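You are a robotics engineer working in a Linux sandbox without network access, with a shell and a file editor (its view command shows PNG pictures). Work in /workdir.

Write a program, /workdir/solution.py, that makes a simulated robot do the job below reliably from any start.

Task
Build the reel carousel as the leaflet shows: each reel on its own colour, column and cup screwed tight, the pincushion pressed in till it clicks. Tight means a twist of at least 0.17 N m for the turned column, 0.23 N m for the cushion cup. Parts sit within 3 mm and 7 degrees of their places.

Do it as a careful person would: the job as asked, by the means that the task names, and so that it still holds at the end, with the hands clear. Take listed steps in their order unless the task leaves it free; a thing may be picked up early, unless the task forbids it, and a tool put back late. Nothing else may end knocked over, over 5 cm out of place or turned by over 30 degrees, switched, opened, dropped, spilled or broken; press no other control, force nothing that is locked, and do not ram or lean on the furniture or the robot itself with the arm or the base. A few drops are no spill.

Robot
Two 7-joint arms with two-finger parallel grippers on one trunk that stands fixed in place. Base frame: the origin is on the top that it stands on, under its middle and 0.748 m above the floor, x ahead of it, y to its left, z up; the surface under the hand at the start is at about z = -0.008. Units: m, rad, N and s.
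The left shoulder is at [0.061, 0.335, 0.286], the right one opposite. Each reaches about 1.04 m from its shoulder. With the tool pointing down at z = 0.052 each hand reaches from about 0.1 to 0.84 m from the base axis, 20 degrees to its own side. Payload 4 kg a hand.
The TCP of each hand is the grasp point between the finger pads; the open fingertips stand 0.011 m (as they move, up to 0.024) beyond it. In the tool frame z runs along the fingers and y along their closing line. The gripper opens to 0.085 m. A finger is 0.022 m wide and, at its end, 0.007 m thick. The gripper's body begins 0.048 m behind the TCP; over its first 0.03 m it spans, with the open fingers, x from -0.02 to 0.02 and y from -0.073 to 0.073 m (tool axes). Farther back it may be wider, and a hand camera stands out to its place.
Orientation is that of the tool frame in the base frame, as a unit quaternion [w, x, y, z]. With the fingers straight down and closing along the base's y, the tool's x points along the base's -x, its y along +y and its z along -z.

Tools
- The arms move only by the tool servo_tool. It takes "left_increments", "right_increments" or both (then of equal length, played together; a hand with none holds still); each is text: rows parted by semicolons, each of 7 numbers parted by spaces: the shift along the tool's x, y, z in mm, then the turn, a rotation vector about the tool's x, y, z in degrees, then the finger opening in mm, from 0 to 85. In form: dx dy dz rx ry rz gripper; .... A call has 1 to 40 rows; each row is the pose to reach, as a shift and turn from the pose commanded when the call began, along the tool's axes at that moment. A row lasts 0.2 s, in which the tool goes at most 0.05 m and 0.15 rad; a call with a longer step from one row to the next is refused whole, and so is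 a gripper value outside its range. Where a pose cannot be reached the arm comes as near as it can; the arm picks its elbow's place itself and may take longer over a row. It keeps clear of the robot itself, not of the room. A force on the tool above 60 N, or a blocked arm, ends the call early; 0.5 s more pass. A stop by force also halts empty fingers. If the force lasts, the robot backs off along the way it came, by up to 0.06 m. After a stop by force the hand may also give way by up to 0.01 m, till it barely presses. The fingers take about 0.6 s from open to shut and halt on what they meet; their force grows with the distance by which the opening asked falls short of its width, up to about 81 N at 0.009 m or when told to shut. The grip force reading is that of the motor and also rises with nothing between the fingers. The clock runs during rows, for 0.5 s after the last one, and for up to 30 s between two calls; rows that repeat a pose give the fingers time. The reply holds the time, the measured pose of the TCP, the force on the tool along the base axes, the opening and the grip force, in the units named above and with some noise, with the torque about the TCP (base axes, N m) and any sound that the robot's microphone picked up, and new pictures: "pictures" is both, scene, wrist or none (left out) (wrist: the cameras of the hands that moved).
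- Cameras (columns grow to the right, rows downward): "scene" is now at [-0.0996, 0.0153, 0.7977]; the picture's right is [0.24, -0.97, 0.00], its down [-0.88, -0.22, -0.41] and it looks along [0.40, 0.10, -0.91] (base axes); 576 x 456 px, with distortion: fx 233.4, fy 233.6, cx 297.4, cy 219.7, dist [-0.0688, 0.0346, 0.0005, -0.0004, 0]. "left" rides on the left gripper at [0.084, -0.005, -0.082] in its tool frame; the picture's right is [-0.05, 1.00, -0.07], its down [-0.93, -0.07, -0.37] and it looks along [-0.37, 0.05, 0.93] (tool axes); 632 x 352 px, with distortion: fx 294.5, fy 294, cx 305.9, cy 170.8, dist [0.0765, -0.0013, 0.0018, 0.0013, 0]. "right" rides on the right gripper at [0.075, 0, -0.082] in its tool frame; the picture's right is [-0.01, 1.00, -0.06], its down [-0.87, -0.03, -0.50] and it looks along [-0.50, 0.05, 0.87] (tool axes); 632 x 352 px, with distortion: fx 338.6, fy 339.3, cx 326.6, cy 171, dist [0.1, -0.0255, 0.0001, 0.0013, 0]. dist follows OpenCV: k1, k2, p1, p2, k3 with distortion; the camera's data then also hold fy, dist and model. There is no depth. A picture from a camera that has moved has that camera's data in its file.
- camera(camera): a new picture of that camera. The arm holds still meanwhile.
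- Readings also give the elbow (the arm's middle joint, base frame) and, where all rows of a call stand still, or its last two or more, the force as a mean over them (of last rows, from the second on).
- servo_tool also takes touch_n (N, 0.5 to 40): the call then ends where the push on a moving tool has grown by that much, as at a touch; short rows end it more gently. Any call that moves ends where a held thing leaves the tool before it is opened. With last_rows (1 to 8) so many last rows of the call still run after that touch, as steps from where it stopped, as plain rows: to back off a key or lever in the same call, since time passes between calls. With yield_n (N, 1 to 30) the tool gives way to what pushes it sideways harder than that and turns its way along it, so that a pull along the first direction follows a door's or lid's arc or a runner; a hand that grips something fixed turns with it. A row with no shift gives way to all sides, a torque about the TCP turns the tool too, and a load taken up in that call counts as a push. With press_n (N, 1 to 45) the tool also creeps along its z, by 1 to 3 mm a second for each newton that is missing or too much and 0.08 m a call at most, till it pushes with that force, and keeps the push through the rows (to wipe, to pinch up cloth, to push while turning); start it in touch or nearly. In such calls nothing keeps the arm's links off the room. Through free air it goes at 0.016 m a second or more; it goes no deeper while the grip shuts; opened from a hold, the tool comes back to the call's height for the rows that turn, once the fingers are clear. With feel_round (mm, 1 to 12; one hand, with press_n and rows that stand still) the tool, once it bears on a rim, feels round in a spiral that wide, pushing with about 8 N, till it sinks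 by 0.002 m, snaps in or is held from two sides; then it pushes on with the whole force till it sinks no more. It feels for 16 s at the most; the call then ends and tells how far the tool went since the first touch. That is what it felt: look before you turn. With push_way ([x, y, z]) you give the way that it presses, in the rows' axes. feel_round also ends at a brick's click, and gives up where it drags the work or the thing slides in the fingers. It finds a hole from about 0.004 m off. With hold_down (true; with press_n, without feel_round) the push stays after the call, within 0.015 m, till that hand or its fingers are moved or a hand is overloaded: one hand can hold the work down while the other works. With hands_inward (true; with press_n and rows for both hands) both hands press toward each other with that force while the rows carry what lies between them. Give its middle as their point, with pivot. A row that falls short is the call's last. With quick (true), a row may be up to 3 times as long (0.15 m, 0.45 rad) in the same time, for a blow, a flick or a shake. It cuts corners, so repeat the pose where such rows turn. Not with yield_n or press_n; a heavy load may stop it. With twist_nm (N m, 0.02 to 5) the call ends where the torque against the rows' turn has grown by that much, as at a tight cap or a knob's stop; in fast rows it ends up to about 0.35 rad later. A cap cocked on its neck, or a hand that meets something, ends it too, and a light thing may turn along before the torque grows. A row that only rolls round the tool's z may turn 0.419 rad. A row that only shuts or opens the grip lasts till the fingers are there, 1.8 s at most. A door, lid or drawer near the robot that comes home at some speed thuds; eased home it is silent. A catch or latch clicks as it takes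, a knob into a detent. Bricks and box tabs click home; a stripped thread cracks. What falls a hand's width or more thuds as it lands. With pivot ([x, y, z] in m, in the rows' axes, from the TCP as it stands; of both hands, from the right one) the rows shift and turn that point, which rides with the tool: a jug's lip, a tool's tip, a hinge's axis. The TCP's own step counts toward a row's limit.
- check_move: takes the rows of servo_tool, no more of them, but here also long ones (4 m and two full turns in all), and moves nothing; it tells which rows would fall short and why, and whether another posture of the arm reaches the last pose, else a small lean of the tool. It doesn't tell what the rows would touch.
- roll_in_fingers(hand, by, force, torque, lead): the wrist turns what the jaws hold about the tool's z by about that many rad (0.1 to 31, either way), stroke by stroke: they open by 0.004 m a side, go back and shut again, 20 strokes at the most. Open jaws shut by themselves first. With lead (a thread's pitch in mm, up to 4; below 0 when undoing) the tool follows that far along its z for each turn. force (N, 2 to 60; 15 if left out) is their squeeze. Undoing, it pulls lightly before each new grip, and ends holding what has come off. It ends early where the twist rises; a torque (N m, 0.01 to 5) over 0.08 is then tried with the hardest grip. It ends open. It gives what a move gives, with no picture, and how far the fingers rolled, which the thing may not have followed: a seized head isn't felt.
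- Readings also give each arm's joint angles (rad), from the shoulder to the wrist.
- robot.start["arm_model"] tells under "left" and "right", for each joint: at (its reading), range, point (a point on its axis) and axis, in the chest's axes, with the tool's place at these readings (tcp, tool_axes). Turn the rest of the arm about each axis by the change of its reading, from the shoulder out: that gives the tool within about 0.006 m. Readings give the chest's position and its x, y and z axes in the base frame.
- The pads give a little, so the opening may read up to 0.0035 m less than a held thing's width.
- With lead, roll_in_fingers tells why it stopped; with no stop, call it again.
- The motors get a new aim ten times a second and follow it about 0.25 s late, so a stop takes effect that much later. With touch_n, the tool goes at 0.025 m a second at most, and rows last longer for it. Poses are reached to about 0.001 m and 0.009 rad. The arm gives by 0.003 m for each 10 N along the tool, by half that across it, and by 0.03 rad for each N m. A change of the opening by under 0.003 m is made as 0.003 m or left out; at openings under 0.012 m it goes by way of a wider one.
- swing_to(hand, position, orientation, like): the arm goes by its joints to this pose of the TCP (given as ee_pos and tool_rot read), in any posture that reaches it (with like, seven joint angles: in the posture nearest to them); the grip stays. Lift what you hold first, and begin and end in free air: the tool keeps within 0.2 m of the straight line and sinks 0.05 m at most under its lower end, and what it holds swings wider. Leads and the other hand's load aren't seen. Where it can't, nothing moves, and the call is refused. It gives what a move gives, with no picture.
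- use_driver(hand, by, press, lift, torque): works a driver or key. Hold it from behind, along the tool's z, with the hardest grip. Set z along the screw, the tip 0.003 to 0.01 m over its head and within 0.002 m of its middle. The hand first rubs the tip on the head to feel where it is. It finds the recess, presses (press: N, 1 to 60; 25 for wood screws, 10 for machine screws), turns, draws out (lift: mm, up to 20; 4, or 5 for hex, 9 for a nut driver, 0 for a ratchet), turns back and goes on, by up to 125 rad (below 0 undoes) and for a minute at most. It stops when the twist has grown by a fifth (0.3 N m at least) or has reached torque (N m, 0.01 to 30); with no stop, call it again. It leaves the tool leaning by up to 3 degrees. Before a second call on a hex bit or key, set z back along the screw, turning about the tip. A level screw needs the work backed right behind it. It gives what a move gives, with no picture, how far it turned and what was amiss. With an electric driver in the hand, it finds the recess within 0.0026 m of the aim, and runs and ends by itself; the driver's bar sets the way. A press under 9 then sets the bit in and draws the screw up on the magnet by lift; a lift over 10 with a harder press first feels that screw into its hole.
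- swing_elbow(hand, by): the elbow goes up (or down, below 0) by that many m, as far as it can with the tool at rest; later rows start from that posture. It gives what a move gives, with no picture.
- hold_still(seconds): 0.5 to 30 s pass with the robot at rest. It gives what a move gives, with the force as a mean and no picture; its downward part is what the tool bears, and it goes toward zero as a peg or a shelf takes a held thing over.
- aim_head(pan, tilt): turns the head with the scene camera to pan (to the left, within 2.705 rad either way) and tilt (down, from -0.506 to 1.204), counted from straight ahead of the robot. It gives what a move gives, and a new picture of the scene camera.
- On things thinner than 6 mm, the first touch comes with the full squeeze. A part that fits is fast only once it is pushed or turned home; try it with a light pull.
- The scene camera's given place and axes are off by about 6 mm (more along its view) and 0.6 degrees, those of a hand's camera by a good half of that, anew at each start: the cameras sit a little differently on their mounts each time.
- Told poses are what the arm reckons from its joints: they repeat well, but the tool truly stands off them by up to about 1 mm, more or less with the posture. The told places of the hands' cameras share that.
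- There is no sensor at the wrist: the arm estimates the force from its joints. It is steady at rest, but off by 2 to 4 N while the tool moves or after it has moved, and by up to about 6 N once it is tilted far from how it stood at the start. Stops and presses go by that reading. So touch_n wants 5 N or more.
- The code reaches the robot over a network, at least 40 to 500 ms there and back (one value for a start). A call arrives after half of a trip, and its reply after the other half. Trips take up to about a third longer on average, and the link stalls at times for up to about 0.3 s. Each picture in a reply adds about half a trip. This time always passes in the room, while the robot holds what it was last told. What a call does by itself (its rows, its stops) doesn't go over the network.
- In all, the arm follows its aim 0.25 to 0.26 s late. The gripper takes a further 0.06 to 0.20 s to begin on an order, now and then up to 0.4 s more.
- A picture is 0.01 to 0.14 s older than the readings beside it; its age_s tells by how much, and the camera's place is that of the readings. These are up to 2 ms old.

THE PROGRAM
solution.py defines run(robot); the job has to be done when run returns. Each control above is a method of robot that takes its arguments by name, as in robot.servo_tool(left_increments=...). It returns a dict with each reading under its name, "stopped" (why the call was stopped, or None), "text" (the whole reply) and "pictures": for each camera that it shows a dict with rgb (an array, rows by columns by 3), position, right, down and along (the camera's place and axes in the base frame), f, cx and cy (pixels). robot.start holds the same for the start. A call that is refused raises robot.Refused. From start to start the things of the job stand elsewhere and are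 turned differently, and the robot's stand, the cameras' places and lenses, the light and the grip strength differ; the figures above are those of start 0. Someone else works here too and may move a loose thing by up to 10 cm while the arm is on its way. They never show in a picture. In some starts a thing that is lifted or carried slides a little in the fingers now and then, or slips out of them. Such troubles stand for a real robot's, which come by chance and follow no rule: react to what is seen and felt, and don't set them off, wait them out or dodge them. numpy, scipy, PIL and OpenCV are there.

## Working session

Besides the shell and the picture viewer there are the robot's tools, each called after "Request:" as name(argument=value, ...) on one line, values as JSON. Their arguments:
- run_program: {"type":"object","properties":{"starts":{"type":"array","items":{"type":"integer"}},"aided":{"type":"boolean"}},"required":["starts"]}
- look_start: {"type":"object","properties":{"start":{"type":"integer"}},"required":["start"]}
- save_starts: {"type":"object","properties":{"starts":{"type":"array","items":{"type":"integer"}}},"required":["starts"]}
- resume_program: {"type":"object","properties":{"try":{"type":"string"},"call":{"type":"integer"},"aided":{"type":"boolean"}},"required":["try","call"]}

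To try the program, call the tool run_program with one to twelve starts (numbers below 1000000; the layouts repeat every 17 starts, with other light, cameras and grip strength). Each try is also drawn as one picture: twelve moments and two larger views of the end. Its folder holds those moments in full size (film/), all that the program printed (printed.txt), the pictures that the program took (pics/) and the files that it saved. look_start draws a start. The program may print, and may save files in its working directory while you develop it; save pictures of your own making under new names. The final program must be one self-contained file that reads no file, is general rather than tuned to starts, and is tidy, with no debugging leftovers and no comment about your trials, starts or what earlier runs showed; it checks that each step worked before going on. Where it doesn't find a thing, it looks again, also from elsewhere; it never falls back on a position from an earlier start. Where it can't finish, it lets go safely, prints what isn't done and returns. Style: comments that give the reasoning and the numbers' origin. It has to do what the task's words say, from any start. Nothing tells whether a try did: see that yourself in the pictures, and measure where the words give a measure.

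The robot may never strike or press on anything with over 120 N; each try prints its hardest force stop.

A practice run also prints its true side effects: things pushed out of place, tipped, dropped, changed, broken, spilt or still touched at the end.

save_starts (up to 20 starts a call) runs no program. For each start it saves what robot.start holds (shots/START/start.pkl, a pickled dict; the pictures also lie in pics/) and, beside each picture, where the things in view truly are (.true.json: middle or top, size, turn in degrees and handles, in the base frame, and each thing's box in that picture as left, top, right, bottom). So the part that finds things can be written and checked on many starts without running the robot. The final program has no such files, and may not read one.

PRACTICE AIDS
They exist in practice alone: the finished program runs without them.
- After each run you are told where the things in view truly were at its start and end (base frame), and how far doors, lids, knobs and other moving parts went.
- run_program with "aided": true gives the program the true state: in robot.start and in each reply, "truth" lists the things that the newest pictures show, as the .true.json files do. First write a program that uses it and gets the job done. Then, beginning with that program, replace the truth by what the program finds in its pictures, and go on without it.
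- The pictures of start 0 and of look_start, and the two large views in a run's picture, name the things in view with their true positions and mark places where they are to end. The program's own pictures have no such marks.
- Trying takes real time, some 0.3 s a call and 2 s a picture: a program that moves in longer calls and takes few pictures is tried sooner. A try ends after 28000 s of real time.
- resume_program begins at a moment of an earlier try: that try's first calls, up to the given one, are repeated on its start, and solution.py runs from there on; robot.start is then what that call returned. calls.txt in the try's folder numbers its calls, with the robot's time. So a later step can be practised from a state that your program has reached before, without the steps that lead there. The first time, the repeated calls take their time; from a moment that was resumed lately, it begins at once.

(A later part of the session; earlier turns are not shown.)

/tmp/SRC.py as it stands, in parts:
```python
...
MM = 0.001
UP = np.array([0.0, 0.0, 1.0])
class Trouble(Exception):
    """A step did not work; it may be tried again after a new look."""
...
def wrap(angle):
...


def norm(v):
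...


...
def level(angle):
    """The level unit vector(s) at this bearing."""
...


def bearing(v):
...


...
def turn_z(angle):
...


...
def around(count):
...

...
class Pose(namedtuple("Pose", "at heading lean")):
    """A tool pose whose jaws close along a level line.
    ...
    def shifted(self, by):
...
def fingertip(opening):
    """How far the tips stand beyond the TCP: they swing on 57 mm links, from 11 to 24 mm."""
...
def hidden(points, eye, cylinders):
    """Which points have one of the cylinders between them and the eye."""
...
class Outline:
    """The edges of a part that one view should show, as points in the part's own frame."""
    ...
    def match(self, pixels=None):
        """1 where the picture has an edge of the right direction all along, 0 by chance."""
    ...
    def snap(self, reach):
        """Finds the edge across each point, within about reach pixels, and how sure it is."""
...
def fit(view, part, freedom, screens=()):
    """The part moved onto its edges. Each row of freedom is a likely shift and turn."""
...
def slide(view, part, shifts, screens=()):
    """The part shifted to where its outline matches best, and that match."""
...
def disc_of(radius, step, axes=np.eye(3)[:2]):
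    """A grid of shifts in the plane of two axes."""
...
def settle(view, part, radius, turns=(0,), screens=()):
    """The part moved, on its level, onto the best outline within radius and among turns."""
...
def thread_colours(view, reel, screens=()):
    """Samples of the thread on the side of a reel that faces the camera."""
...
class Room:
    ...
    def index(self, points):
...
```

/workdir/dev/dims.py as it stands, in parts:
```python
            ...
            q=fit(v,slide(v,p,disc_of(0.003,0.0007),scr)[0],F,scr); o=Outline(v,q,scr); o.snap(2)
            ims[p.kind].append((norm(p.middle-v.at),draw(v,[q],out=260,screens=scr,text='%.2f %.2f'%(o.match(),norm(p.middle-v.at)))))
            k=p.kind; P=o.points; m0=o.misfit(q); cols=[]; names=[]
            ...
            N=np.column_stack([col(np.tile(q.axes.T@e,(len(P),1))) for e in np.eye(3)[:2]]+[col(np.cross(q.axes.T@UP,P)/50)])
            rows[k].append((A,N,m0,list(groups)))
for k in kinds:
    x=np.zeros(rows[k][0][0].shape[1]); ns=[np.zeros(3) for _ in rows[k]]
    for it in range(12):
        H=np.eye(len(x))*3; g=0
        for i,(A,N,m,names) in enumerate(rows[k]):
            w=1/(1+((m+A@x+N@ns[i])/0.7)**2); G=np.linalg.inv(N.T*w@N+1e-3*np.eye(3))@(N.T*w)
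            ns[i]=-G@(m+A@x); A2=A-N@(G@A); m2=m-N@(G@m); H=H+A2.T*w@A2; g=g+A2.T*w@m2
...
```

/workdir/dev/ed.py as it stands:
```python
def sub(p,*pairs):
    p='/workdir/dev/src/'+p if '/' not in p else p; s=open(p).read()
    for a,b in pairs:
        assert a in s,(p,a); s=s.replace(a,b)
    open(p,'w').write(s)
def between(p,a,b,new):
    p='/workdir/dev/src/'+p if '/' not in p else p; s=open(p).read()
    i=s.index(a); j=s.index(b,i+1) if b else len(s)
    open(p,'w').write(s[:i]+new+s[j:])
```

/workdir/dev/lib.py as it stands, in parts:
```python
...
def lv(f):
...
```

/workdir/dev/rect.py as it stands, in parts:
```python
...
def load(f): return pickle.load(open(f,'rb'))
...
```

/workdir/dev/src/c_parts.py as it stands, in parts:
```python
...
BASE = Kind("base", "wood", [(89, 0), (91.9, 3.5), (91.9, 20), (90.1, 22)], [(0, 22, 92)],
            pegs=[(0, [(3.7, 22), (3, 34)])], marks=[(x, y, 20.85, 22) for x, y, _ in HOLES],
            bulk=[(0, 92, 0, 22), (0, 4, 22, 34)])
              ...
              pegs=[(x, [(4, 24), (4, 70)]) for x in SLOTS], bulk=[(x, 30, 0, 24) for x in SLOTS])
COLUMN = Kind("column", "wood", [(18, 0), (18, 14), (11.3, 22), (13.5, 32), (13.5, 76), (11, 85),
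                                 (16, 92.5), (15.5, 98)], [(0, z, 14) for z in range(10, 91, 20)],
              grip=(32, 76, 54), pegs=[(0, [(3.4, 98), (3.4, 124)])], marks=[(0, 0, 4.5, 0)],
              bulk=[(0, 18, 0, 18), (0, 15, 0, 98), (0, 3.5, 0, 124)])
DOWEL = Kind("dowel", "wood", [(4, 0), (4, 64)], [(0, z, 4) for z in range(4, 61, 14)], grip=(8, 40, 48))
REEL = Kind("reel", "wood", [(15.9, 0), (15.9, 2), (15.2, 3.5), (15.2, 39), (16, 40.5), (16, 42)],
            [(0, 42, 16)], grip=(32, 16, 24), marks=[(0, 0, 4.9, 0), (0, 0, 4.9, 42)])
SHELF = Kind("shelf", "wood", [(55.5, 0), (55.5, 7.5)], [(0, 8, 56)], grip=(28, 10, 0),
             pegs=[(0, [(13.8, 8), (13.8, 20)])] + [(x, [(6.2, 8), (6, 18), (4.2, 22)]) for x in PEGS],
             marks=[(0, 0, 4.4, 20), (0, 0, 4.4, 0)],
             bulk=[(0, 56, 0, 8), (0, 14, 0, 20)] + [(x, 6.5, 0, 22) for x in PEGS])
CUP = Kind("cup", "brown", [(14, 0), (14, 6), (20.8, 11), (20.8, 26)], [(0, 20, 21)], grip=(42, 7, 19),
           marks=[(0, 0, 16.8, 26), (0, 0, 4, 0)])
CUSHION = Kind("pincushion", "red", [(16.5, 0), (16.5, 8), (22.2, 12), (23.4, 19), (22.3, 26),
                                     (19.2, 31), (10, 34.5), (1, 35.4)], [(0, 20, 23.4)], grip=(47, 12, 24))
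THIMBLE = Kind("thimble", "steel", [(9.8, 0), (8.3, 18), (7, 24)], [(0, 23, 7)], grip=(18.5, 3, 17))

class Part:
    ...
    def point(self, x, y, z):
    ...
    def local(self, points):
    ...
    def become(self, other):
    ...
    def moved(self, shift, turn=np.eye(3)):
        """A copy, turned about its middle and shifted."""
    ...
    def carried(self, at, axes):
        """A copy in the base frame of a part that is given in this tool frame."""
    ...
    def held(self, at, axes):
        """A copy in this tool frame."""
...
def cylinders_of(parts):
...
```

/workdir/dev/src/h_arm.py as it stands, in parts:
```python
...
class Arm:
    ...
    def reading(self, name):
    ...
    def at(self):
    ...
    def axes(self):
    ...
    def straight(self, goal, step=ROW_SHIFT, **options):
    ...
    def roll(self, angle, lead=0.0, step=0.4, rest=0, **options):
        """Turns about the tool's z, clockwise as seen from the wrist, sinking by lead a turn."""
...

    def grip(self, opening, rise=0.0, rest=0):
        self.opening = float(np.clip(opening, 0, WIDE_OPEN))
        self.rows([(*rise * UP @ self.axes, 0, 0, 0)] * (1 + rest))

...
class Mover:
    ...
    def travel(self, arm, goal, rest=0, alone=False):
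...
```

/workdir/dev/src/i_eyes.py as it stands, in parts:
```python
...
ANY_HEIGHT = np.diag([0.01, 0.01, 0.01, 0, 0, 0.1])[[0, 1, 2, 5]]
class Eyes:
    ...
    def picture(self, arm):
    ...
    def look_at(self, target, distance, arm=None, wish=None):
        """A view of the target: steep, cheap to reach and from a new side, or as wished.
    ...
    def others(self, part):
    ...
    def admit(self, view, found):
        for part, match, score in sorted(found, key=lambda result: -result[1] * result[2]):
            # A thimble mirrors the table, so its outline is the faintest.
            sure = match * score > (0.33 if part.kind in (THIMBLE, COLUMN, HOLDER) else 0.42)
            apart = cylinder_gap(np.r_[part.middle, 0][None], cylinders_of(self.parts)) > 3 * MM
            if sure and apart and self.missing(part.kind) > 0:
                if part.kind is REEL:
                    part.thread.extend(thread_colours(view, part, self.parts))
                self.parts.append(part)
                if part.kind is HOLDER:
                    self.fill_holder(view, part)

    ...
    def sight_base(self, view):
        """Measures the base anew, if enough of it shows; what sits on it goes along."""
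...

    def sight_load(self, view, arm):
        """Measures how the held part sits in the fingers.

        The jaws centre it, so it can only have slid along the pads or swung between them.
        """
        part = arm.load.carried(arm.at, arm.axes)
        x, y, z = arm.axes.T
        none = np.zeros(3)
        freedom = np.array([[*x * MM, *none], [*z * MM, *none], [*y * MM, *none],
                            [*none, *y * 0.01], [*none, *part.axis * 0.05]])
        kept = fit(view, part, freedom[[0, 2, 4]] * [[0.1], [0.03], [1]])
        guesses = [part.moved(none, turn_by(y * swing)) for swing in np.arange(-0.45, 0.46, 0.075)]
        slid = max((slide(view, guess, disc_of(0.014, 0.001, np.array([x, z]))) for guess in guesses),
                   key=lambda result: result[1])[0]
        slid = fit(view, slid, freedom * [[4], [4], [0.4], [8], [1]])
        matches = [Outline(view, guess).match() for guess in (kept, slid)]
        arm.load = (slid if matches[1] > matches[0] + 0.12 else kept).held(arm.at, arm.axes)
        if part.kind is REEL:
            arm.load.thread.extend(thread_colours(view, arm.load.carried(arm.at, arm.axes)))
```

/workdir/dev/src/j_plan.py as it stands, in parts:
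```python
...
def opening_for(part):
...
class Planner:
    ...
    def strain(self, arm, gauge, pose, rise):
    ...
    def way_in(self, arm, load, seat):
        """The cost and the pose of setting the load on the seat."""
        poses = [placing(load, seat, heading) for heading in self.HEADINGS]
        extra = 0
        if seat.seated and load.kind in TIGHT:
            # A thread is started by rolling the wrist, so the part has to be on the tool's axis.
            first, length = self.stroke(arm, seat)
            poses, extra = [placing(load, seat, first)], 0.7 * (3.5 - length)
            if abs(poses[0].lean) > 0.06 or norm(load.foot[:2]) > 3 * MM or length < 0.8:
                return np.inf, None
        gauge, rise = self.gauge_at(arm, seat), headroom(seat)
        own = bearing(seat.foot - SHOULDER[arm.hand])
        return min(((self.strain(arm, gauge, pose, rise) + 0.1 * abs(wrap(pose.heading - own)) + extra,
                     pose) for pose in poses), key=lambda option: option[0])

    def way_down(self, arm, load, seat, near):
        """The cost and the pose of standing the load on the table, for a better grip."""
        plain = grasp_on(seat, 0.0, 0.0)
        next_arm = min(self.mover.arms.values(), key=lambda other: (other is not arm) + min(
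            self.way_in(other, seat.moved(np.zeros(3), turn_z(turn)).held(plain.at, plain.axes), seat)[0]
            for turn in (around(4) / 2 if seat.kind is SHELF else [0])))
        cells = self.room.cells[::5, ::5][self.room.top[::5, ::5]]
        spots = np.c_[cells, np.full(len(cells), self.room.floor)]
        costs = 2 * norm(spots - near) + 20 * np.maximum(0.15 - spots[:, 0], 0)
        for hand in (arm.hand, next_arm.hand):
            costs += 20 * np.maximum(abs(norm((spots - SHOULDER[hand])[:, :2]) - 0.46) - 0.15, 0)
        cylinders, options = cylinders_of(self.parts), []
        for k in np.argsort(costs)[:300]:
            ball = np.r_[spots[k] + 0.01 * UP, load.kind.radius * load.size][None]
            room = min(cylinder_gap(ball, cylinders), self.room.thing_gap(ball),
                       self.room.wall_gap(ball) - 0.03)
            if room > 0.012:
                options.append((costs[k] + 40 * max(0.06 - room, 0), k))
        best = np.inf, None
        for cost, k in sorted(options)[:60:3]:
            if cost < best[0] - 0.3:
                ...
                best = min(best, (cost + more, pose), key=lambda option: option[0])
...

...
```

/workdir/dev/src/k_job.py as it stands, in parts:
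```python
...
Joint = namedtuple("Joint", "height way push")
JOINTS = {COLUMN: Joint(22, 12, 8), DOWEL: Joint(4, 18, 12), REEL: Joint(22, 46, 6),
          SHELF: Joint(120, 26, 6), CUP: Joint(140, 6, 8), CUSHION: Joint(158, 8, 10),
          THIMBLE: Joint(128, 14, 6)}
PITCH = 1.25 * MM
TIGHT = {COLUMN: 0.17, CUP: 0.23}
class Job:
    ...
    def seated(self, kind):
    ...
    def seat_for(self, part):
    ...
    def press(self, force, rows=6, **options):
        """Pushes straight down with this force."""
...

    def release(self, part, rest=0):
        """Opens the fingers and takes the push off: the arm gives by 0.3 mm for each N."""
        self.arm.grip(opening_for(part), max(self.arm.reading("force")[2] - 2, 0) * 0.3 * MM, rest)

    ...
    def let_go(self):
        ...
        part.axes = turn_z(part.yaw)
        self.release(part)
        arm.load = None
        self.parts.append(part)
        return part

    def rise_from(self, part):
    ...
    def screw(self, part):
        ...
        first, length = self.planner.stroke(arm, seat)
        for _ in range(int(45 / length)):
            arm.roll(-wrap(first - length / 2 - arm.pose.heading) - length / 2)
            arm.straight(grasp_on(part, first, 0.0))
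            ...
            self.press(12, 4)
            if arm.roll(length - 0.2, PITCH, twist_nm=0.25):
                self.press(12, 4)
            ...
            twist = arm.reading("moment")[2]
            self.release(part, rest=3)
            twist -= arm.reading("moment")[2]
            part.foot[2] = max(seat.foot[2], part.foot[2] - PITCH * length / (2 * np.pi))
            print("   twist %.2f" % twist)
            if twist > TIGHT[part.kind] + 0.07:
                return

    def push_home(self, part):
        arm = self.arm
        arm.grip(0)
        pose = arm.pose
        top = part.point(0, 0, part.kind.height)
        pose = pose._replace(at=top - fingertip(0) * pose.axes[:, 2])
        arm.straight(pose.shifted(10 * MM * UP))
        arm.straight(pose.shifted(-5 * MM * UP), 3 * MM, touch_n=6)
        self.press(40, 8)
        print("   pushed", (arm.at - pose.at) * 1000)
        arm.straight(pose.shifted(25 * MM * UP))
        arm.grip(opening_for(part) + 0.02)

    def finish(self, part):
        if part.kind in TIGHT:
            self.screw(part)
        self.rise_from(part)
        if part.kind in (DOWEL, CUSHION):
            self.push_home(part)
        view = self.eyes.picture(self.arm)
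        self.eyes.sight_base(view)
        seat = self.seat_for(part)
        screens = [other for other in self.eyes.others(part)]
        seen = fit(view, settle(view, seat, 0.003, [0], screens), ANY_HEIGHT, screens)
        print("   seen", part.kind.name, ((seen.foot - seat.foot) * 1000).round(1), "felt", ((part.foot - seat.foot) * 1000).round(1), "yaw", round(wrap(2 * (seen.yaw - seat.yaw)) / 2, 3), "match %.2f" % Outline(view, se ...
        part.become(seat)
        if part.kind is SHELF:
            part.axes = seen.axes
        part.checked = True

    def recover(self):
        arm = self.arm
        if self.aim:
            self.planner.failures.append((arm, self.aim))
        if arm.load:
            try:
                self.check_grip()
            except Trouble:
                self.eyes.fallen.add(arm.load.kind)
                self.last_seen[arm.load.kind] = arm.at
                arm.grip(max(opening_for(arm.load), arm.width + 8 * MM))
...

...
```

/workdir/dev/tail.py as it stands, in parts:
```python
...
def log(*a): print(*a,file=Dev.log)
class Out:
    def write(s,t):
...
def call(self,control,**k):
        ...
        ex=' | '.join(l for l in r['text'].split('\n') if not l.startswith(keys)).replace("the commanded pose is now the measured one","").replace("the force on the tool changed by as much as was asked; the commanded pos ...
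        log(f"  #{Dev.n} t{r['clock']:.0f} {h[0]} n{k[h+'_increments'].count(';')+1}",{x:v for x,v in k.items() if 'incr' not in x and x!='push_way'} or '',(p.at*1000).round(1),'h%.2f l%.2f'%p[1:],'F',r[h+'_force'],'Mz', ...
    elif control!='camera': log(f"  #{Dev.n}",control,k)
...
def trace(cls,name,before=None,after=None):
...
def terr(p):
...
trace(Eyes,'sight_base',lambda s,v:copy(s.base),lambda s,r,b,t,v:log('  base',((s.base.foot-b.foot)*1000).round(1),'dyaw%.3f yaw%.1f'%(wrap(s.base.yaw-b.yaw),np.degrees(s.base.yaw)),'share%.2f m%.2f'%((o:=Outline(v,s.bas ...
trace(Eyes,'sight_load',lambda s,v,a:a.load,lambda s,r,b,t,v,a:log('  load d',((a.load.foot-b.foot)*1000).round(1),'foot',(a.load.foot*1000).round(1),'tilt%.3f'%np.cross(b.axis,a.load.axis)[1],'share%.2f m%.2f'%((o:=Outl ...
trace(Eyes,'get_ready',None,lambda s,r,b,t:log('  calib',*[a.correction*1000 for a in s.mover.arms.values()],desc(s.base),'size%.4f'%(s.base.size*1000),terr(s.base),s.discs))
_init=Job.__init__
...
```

```bash
cd /workdir/dev && python3 - <<'E'
s=open('dims.py').read()
i=s.index("CAL="); j=s.index("            ims[p.kind]")
s=s[:i]+'''mode=sys.argv[2]
kinds=[globals()[k] for k in sys.argv[3:]]
rows={k:[] for k in kinds}; ims={k:[] for k in kinds}
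for d in sys.argv[1].split(','):
    for f in sorted(glob.glob('/workdir/runs/%s*/v*.gz'%d)):
        v=lv(f); T=v.parts; B=[p for p in T if p.kind is BASE]
        if not B or not v.p['corr'].any(): continue
        B=B[0]
        if mode=='seated':
            scr=[q for q in T if q is not B]+([v.load] if v.load else [])
            if Outline(v,B,scr).share<0.3: continue
            B2=settle(v,B,0.003,[0],scr)
            if Outline(v,B2,scr).match()<0.7: continue
            for p in T:
                if p.seated: p.become(p.held(B.foot,B.axes).carried(B2.foot,B2.axes)); p.foot[2]=B.foot[2]+JOINTS[p.kind].height*B.size
        for p in T:
            if p.kind not in kinds or norm(p.middle-v.at)>0.33 or p.seated!=(mode=='seated'): continue
            scr=[q for q in T if q is not p]+([v.load] if v.load else [])
            if Outline(v,p,scr).share<0.45: continue
            F=np.diag([.005,.005,0,0,0,.05])[[0,1,5]]
            q=p if p.seated else fit(v,slide(v,p,disc_of(0.003,0.0007),scr)[0],F,scr); o=Outline(v,q,scr); o.snap(3)
            if o.match()<0.35: continue
'''+s[j:]
s=s.replace("rows[k].append((A,N,m0","rows[k].append((A,N*(0.001 if p.seated else 1),m0").replace("1e-3*np.eye(3)","1e-2*np.eye(3)").replace("for k in kinds:\n    x=","for k in kinds:\n    if not rows[k]: continue\n    x=")
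open('dims.py','w').write(s)
E
cat > /tmp/e.py <<'E'
import sys; sys.path.insert(0,'/workdir/dev')
from ed import *
between('k_job.py','JOINTS = {','PITCH =','''JOINTS = {COLUMN: Joint(22, 12, 8), DOWEL: Joint(6, 16, 12), REEL: Joint(22, 48, 6),
          SHELF: Joint(116, 30, 6), CUP: Joint(136, 10, 8), CUSHION: Joint(156, 8, 10),
          THIMBLE: Joint(124, 14, 6)}
''')
sub('c_parts.py',('(16, 92.5), (15.5, 98)]','(16, 90), (16, 94)]'),('(3.4, 98)','(3.4, 94)'),('(0, 15, 0, 98)','(0, 15, 0, 94)'),('(13.5, 76), (11, 85)','(13.5, 74), (11, 83)'))
E
python3 /tmp/e.py; python3 dims.py 016,012_start9 loose COLUMN SHELF CUP CUSHION THIMBLE REEL; python3 dims.py 016,013 seated COLUMN SHELF CUP CUSHION THIMBLE REEL DOWEL
```

```text
column 2 r(18,0) -0.17; z(18,0) -0.12; r(18,14) -0.24; z(18,14) -0.11; r(11.3,22) +0.33; z(11.3,22) -0.07; r(13.5,32) -0.15; z(13.5,32) -0.35; r(13.5,74) -0.29; z(13.5,74) +0.22; r(11,83) -0.09; z(11,83) +0.15; r(16,90) -0.32; z(16,90) -0.16; r(16,94) -0.17; z(16,94) +0.33; r(3.4,94) +0.52; z(3.4,94) +0.74; r(3.4,124) -0.35; z(3.4,124) -0.30; mr(4.5,0) -0.00
shelf 3 r(55.5,0) -0.14; z(55.5,0) +0.35; r(55.5,7.5) -0.39; z(55.5,7.5) -0.03; r(13.8,8) -0.00; z(13.8,8) +0.03; r(13.8,20) -0.23; z(13.8,20) -0.15; r(6.2,8) +0.14; z(6.2,8) +0.19; r(6,18) -0.12; z(6,18) +0.26; r(4.2,22) -0.18; z(4.2,22) +0.14; x(42,0) -0.43; mr(4.4,20) +0.15; mr(4.4,0) -0.00
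cup 3 r(14,0) -0.40; z(14,0) +0.44; r(14,6) -0.00; z(14,6) -0.00; r(20.8,11) -0.62; z(20.8,11) +0.07; r(20.8,26) -0.29; z(20.8,26) +0.72; mr(16.8,26) -0.19; mr(4,0) -0.00
pincushion 2 r(16.5,0) -0.00; z(16.5,0) -0.00; r(16.5,8) -0.00; z(16.5,8) -0.00; r(22.2,12) +0.27; z(22.2,12) -0.04; r(23.4,19) +0.32; z(23.4,19) +0.19; r(22.3,26) +0.42; z(22.3,26) -0.14; r(19.2,31) +0.27; z(19.2,31) +0.18; r(10,34.5) -0.00; z(10,34.5) -0.00; r(1,35.4) -0.00; z(1,35.4) -0.00
thimble 11 r(9.8,0) +0.38; z(9.8,0) +0.49; r(8.3,18) +0.20; z(8.3,18) +0.01; r(7,24) -0.04; z(7,24) -0.50
reel 17 r(15.9,0) -0.38; z(15.9,0) +0.97; r(15.9,2) -0.34; z(15.9,2) +0.24; r(15.2,3.5) -0.10; z(15.2,3.5) +0.05; r(15.2,39) -0.26; z(15.2,39) -0.13; r(16,40.5) -0.43; z(16,40.5) +0.14; r(16,42) -0.17; z(16,42) +0.85; mr(4.9,0) -0.00; mr(4.9,42) -0.08
column 16 r(18,0) -0.08; z(18,0) -0.11; r(18,14) -0.02; z(18,14) -0.23; r(11.3,22) +0.42; z(11.3,22) -0.07; r(13.5,32) +0.03; z(13.5,32) -1.03; r(13.5,74) -0.05; z(13.5,74) +0.07; r(11,83) -0.15; z(11,83) -0.01; r(16,90) -0.05; z(16,90) -0.76; r(16,94) +0.02; z(16,94) +0.93; r(3.4,94) +0.24; z(3.4,94) +0.94; r(3.4,124) +0.01; z(3.4,124) -0.31; mr(4.5,0) -0.00
shelf 4 r(55.5,0) +0.14; z(55.5,0) -0.34; r(55.5,7.5) +0.49; z(55.5,7.5) +0.26; r(13.8,8) -0.20; z(13.8,8) +0.28; r(13.8,20) -0.14; z(13.8,20) +0.86; r(6.2,8) -0.07; z(6.2,8) +0.37; r(6,18) +0.16; z(6,18) +0.26; r(4.2,22) +0.02; z(4.2,22) +1.08; x(42,0) -0.07; mr(4.4,20) -0.10; mr(4.4,0) -0.00
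cup 1 r(14,0) -0.00; z(14,0) -0.00; r(14,6) -0.00; z(14,6) -0.00; r(20.8,11) -0.44; z(20.8,11) +0.35; r(20.8,26) -0.15; z(20.8,26) +0.19; mr(16.8,26) -0.42; mr(4,0) -0.00
thimble 1 r(9.8,0) +0.42; z(9.8,0) +0.04; r(8.3,18) -0.03; z(8.3,18) -0.04; r(7,24) -0.05; z(7,24) +0.69
reel 28 r(15.9,0) +0.17; z(15.9,0) +1.15; r(15.9,2) +0.06; z(15.9,2) -0.26; r(15.2,3.5) +0.43; z(15.2,3.5) +0.02; r(15.2,39) -0.13; z(15.2,39) +0.07; r(16,40.5) +0.17; z(16,40.5) +0.83; r(16,42) +0.13; z(16,42) -0.35; mr(4.9,0) -0.00; mr(4.9,42) +0.22
dowel 35 r(4,0) +0.37; z(4,0) +0.00; r(4,64) -0.20; z(4,64) -0.57
```

View /workdir/dev/a.png

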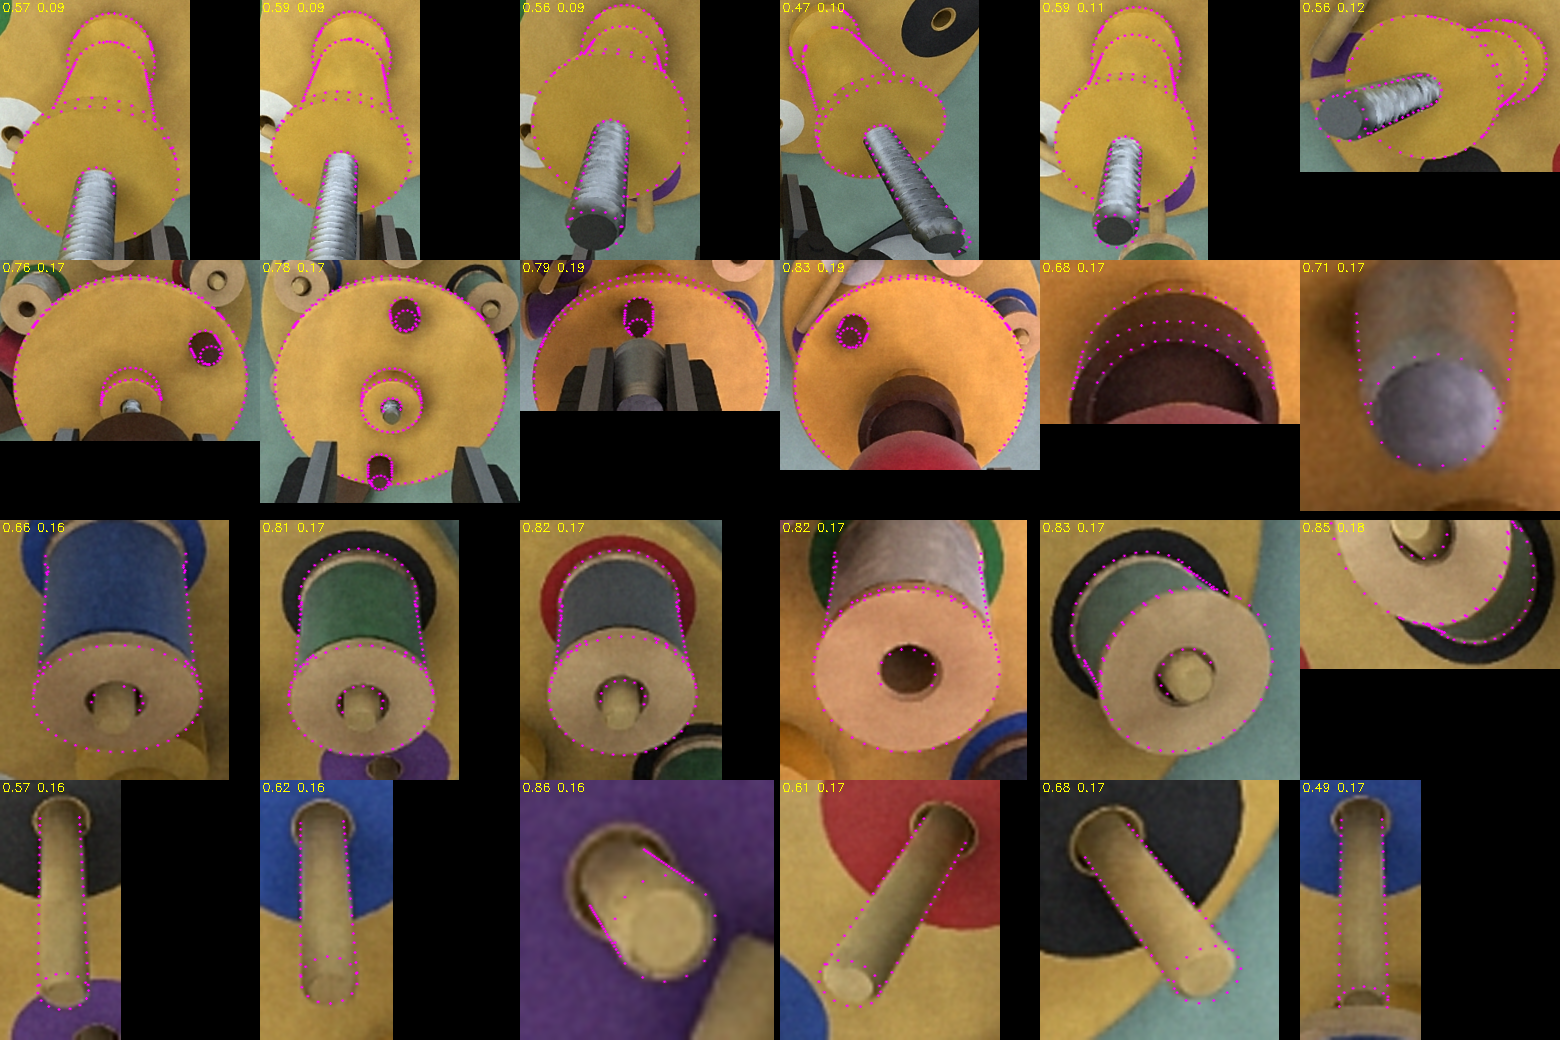

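```bash
cd /workdir/dev && cat > /tmp/e.py <<'E'
import sys; sys.path.insert(0,'/workdir/dev')
from ed import *
sub('c_parts.py',('(16, 90), (16, 94)]','(16, 89), (16, 94.7)]'),('(3.4, 94), (3.4, 124)','(3.6, 94.7), (3.4, 123.7)'),('(0, 15, 0, 94)','(0, 16, 0, 95)'),('(11.3, 22), (13.5, 32)','(11.7, 22), (13.5, 31)'),
 ('(20.8, 11), (20.8, 26)','(20.3, 11), (20.7, 26.2)'),('16.8, 26)','16.6, 26.2)'),('(9.8, 0), (8.3, 18)','(10, 0), (8.4, 18)'),('[(15.9, 0), (15.9, 2)','[(15.8, 0.6), (15.8, 2)'),('[(4, 0), (4, 64)]','[(4, 0.4), (3.9, 63.6)]'))
sub('i_eyes.py',('''                    part.thread.extend(thread_colours(view, part, self.parts))''','''                    part.thread = list(thread_colours(view, part, self.parts))'''))
between('i_eyes.py','        kept = fit(view','        if part.kind is REEL:\n            arm.load','''        kept = fit(view, part, freedom[[0, 2, 4]] * [[0.1], [0.03], [1]], self.parts)
        arm.load = kept.held(arm.at, arm.axes)
''')
sub('i_eyes.py',('arm.load.thread.extend(thread_colours(view, arm.load.carried(arm.at, arm.axes)))','arm.load.thread.extend(thread_colours(view, kept, self.parts))'),
('''    def sight_load(''','''    def sight_seated(self, view, part, seat):
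        """How far over its seat a part shows; None if it isn't there."""
        screens = self.others(part)
        shifts = (disc_of(0.002, 0.001)[:, None] + np.arange(-2, 30)[:, None] * MM * UP).reshape(-1, 3)
        turns = np.arange(-0.6, 0.61, 0.05) if part.kind is SHELF else [0]
        home, proud = (max((slide(view, seat.moved(np.zeros(3), turn_z(turn)), some, screens)
                            for turn in turns), key=lambda result: result[1])
                       for some in (shifts[shifts[:, 2] < 2.5 * MM], shifts))
        seen, match = proud if proud[1] > home[1] + 0.12 else home
        return fit(view, seen, ANY_HEIGHT * [[0.02], [0.02], [0.05], [1]], screens) if match > 0.35 else None

    def sight_load('''))
sub('j_plan.py',('''        return min(((self.strain(arm, gauge, pose, rise) + 0.1 * abs(wrap(pose.heading - own)) + extra,
                     pose) for pose in poses), key=lambda option: option[0])
''','''        screens = cylinders_of(part for part in self.parts if norm((part.foot - seat.foot)[:2]) > 0.02)
        spots = seat.point(0, 0, seat.kind.height) + 0.012 * level(around(4))

        def cost(pose):
            # The hand's camera should see the seat from above it, past the column or the cushion.
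            blind = hidden(spots, pose.at + rise * UP + pose.axes @ arm.lens_at, screens).mean()
            return self.strain(arm, gauge, pose, rise) + 0.1 * abs(wrap(pose.heading - own)) + 2 * blind

        return min(((cost(pose) + extra, pose) for pose in poses), key=lambda option: option[0])
'''))
sub('k_job.py',('Joint(116, 30','Joint(116.5, 30'),('Joint(136, 10','Joint(136.5, 10'),('Joint(124, 14','Joint(124.5, 14'),
('''            self.release(part, rest=3)
            twist -= arm.reading("moment")[2]
''','''            self.release(part)
            arm.roll(0.1, step=0.05, rest=3)
            twist -= arm.reading("moment")[2]
'''),('length - 0.2, PITCH','length - 0.3, PITCH'),('''def release(self, part, rest=0)''','def release(self, part)'),('* 0.3 * MM, rest)','* 0.5 * MM)'),('by 0.3 mm for each N','by about 0.5 mm for each N'),
('''            if twist > TIGHT[part.kind] + 0.07:
                return
''','''            twists.append(twist)
            if min(twists[-3:]) > 0.12:
                return
'''),('''        for _ in range(int(45 / length)):
''','''        twists = [0]
        for _ in range(int(45 / length)):
'''))
sub('h_arm.py',('def grip(self, opening, rise=0.0, rest=0)','def grip(self, opening, rise=0.0)'),(', 0, 0, 0)] * (1 + rest))',', 0, 0, 0)])'))
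between('k_job.py','    def push_home(','    def recover(','''    def push_home(self, part):
        """Presses on the part's top with the shut fingertips, which cannot slide as the pads do."""
        arm = self.arm
        pose = self.aim = self.planner.push(arm, part)
        arm.grip(0)
        self.mover.travel(arm, pose.shifted(0.015 * UP))
        if not arm.straight(pose.shifted(-8 * MM * UP), 3 * MM, touch_n=6):
            raise Trouble(f"the fingertips don't meet the {part.kind.name}")
        self.press(20, 4)
        self.press(42, 8)
        print("   pushed", (arm.at - pose.at) * 1000, (arm.at[2] - fingertip(0) - self.room.floor) / part.size)
        arm.straight(arm.pose.shifted(0.03 * UP), 10 * MM)
        arm.opening = opening_for(part)
        arm.straight(pose.shifted(0.03 * UP), rest=2)

    def inspect(self, part):
        """The part as it shows on its seat; it is forgotten if it isn't there."""
        view = self.eyes.picture(self.arm)
        for _ in range(3):
            self.eyes.sight_base(view)
            seat = self.seat_for(part)
            if Outline(view, seat, self.eyes.others(part)).share > 0.4:
                seen = self.eyes.sight_seated(view, part, seat)
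                if seen:
                    part.become(seen)
                    return seat
            view = self.eyes.look_at(seat.middle, 0.22, self.arm)
        self.parts.remove(part)
        self.eyes.fallen.add(part.kind)
        raise Trouble(f"the {part.kind.name} is not on its seat")

    def finish(self, part):
        if part.kind in TIGHT:
            self.screw(part)
        self.rise_from(part)
        seat = self.inspect(part)
        if part.kind is CUSHION or part.kind is DOWEL and len(self.seated(DOWEL)) == 1:
            self.push_home(part)
            seat = self.inspect(part)
        part.foot = seat.foot
        part.checked = True

''')
sub('j_plan.py',('''    def way_down(''','''    def push(self, arm, part):
        """The pose, as upright as can be, that has the shut fingertips on the part's top."""
        gauge, now = self.mover.gauge(arm, 0.0, skip=[part]), arm.pose
        top = part.point(0, 0, part.kind.height)
        poses = [Pose(top, now.heading + turn, lean) for turn in around(12) for lean in (0, -0.3, 0.3)]
        return min((pose.shifted(-fingertip(0) * pose.axes[:, 2]) for pose in poses),
                   key=lambda pose: self.strain(arm, gauge, pose, 0.03) + 8 * abs(pose.lean)
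                   + 0.2 * abs(wrap(pose.heading - now.heading)))

    def way_down('''))
sub('/workdir/dev/tail.py',("trace(Eyes,'get_ready'","""trace(Eyes,'sight_seated',None,lambda s,r,b,t,v,p,seat:log('  seated',p.kind.name,'felt',((p.foot-seat.foot)*1000).round(1),r and ('seen',((r.foot-seat.foot)*1000).round(1).tolist(),'yaw%.3f'%(wrap(2*(r.yaw-seat.yaw))/2),'share%.2f m%.2f'%((o:=Outline(v,r,s.others(p))).share,o.match())),terr(seat),(np.median(p.thread,0),s.discs[int(round(bearing(s.base.local(seat.foot))/np.pi*3))%6]) if p.thread else ''))
trace(Eyes,'get_ready'"""),
("""'share%.2f m%.2f'%((o:=Outline(v,p:=a.load.carried(a.at,a.axes))).share,o.match()),terr(p),""","""'share%.2f m%.2f m0 %.2f'%((o:=Outline(v,p:=a.load.carried(a.at,a.axes),s.parts)).share,o.match(),Outline(v,b.carried(a.at,a.axes),s.parts).match()),terr(p),"""),
("ex[:300])","ex[:300],{x:v for x,v in r.items() if not x.startswith(keys) and x not in('stopped','text','pictures','truth')} or '')"))
E
python3 /tmp/e.py; cd ..; dev/mk.sh
```

```text
(no output)
```

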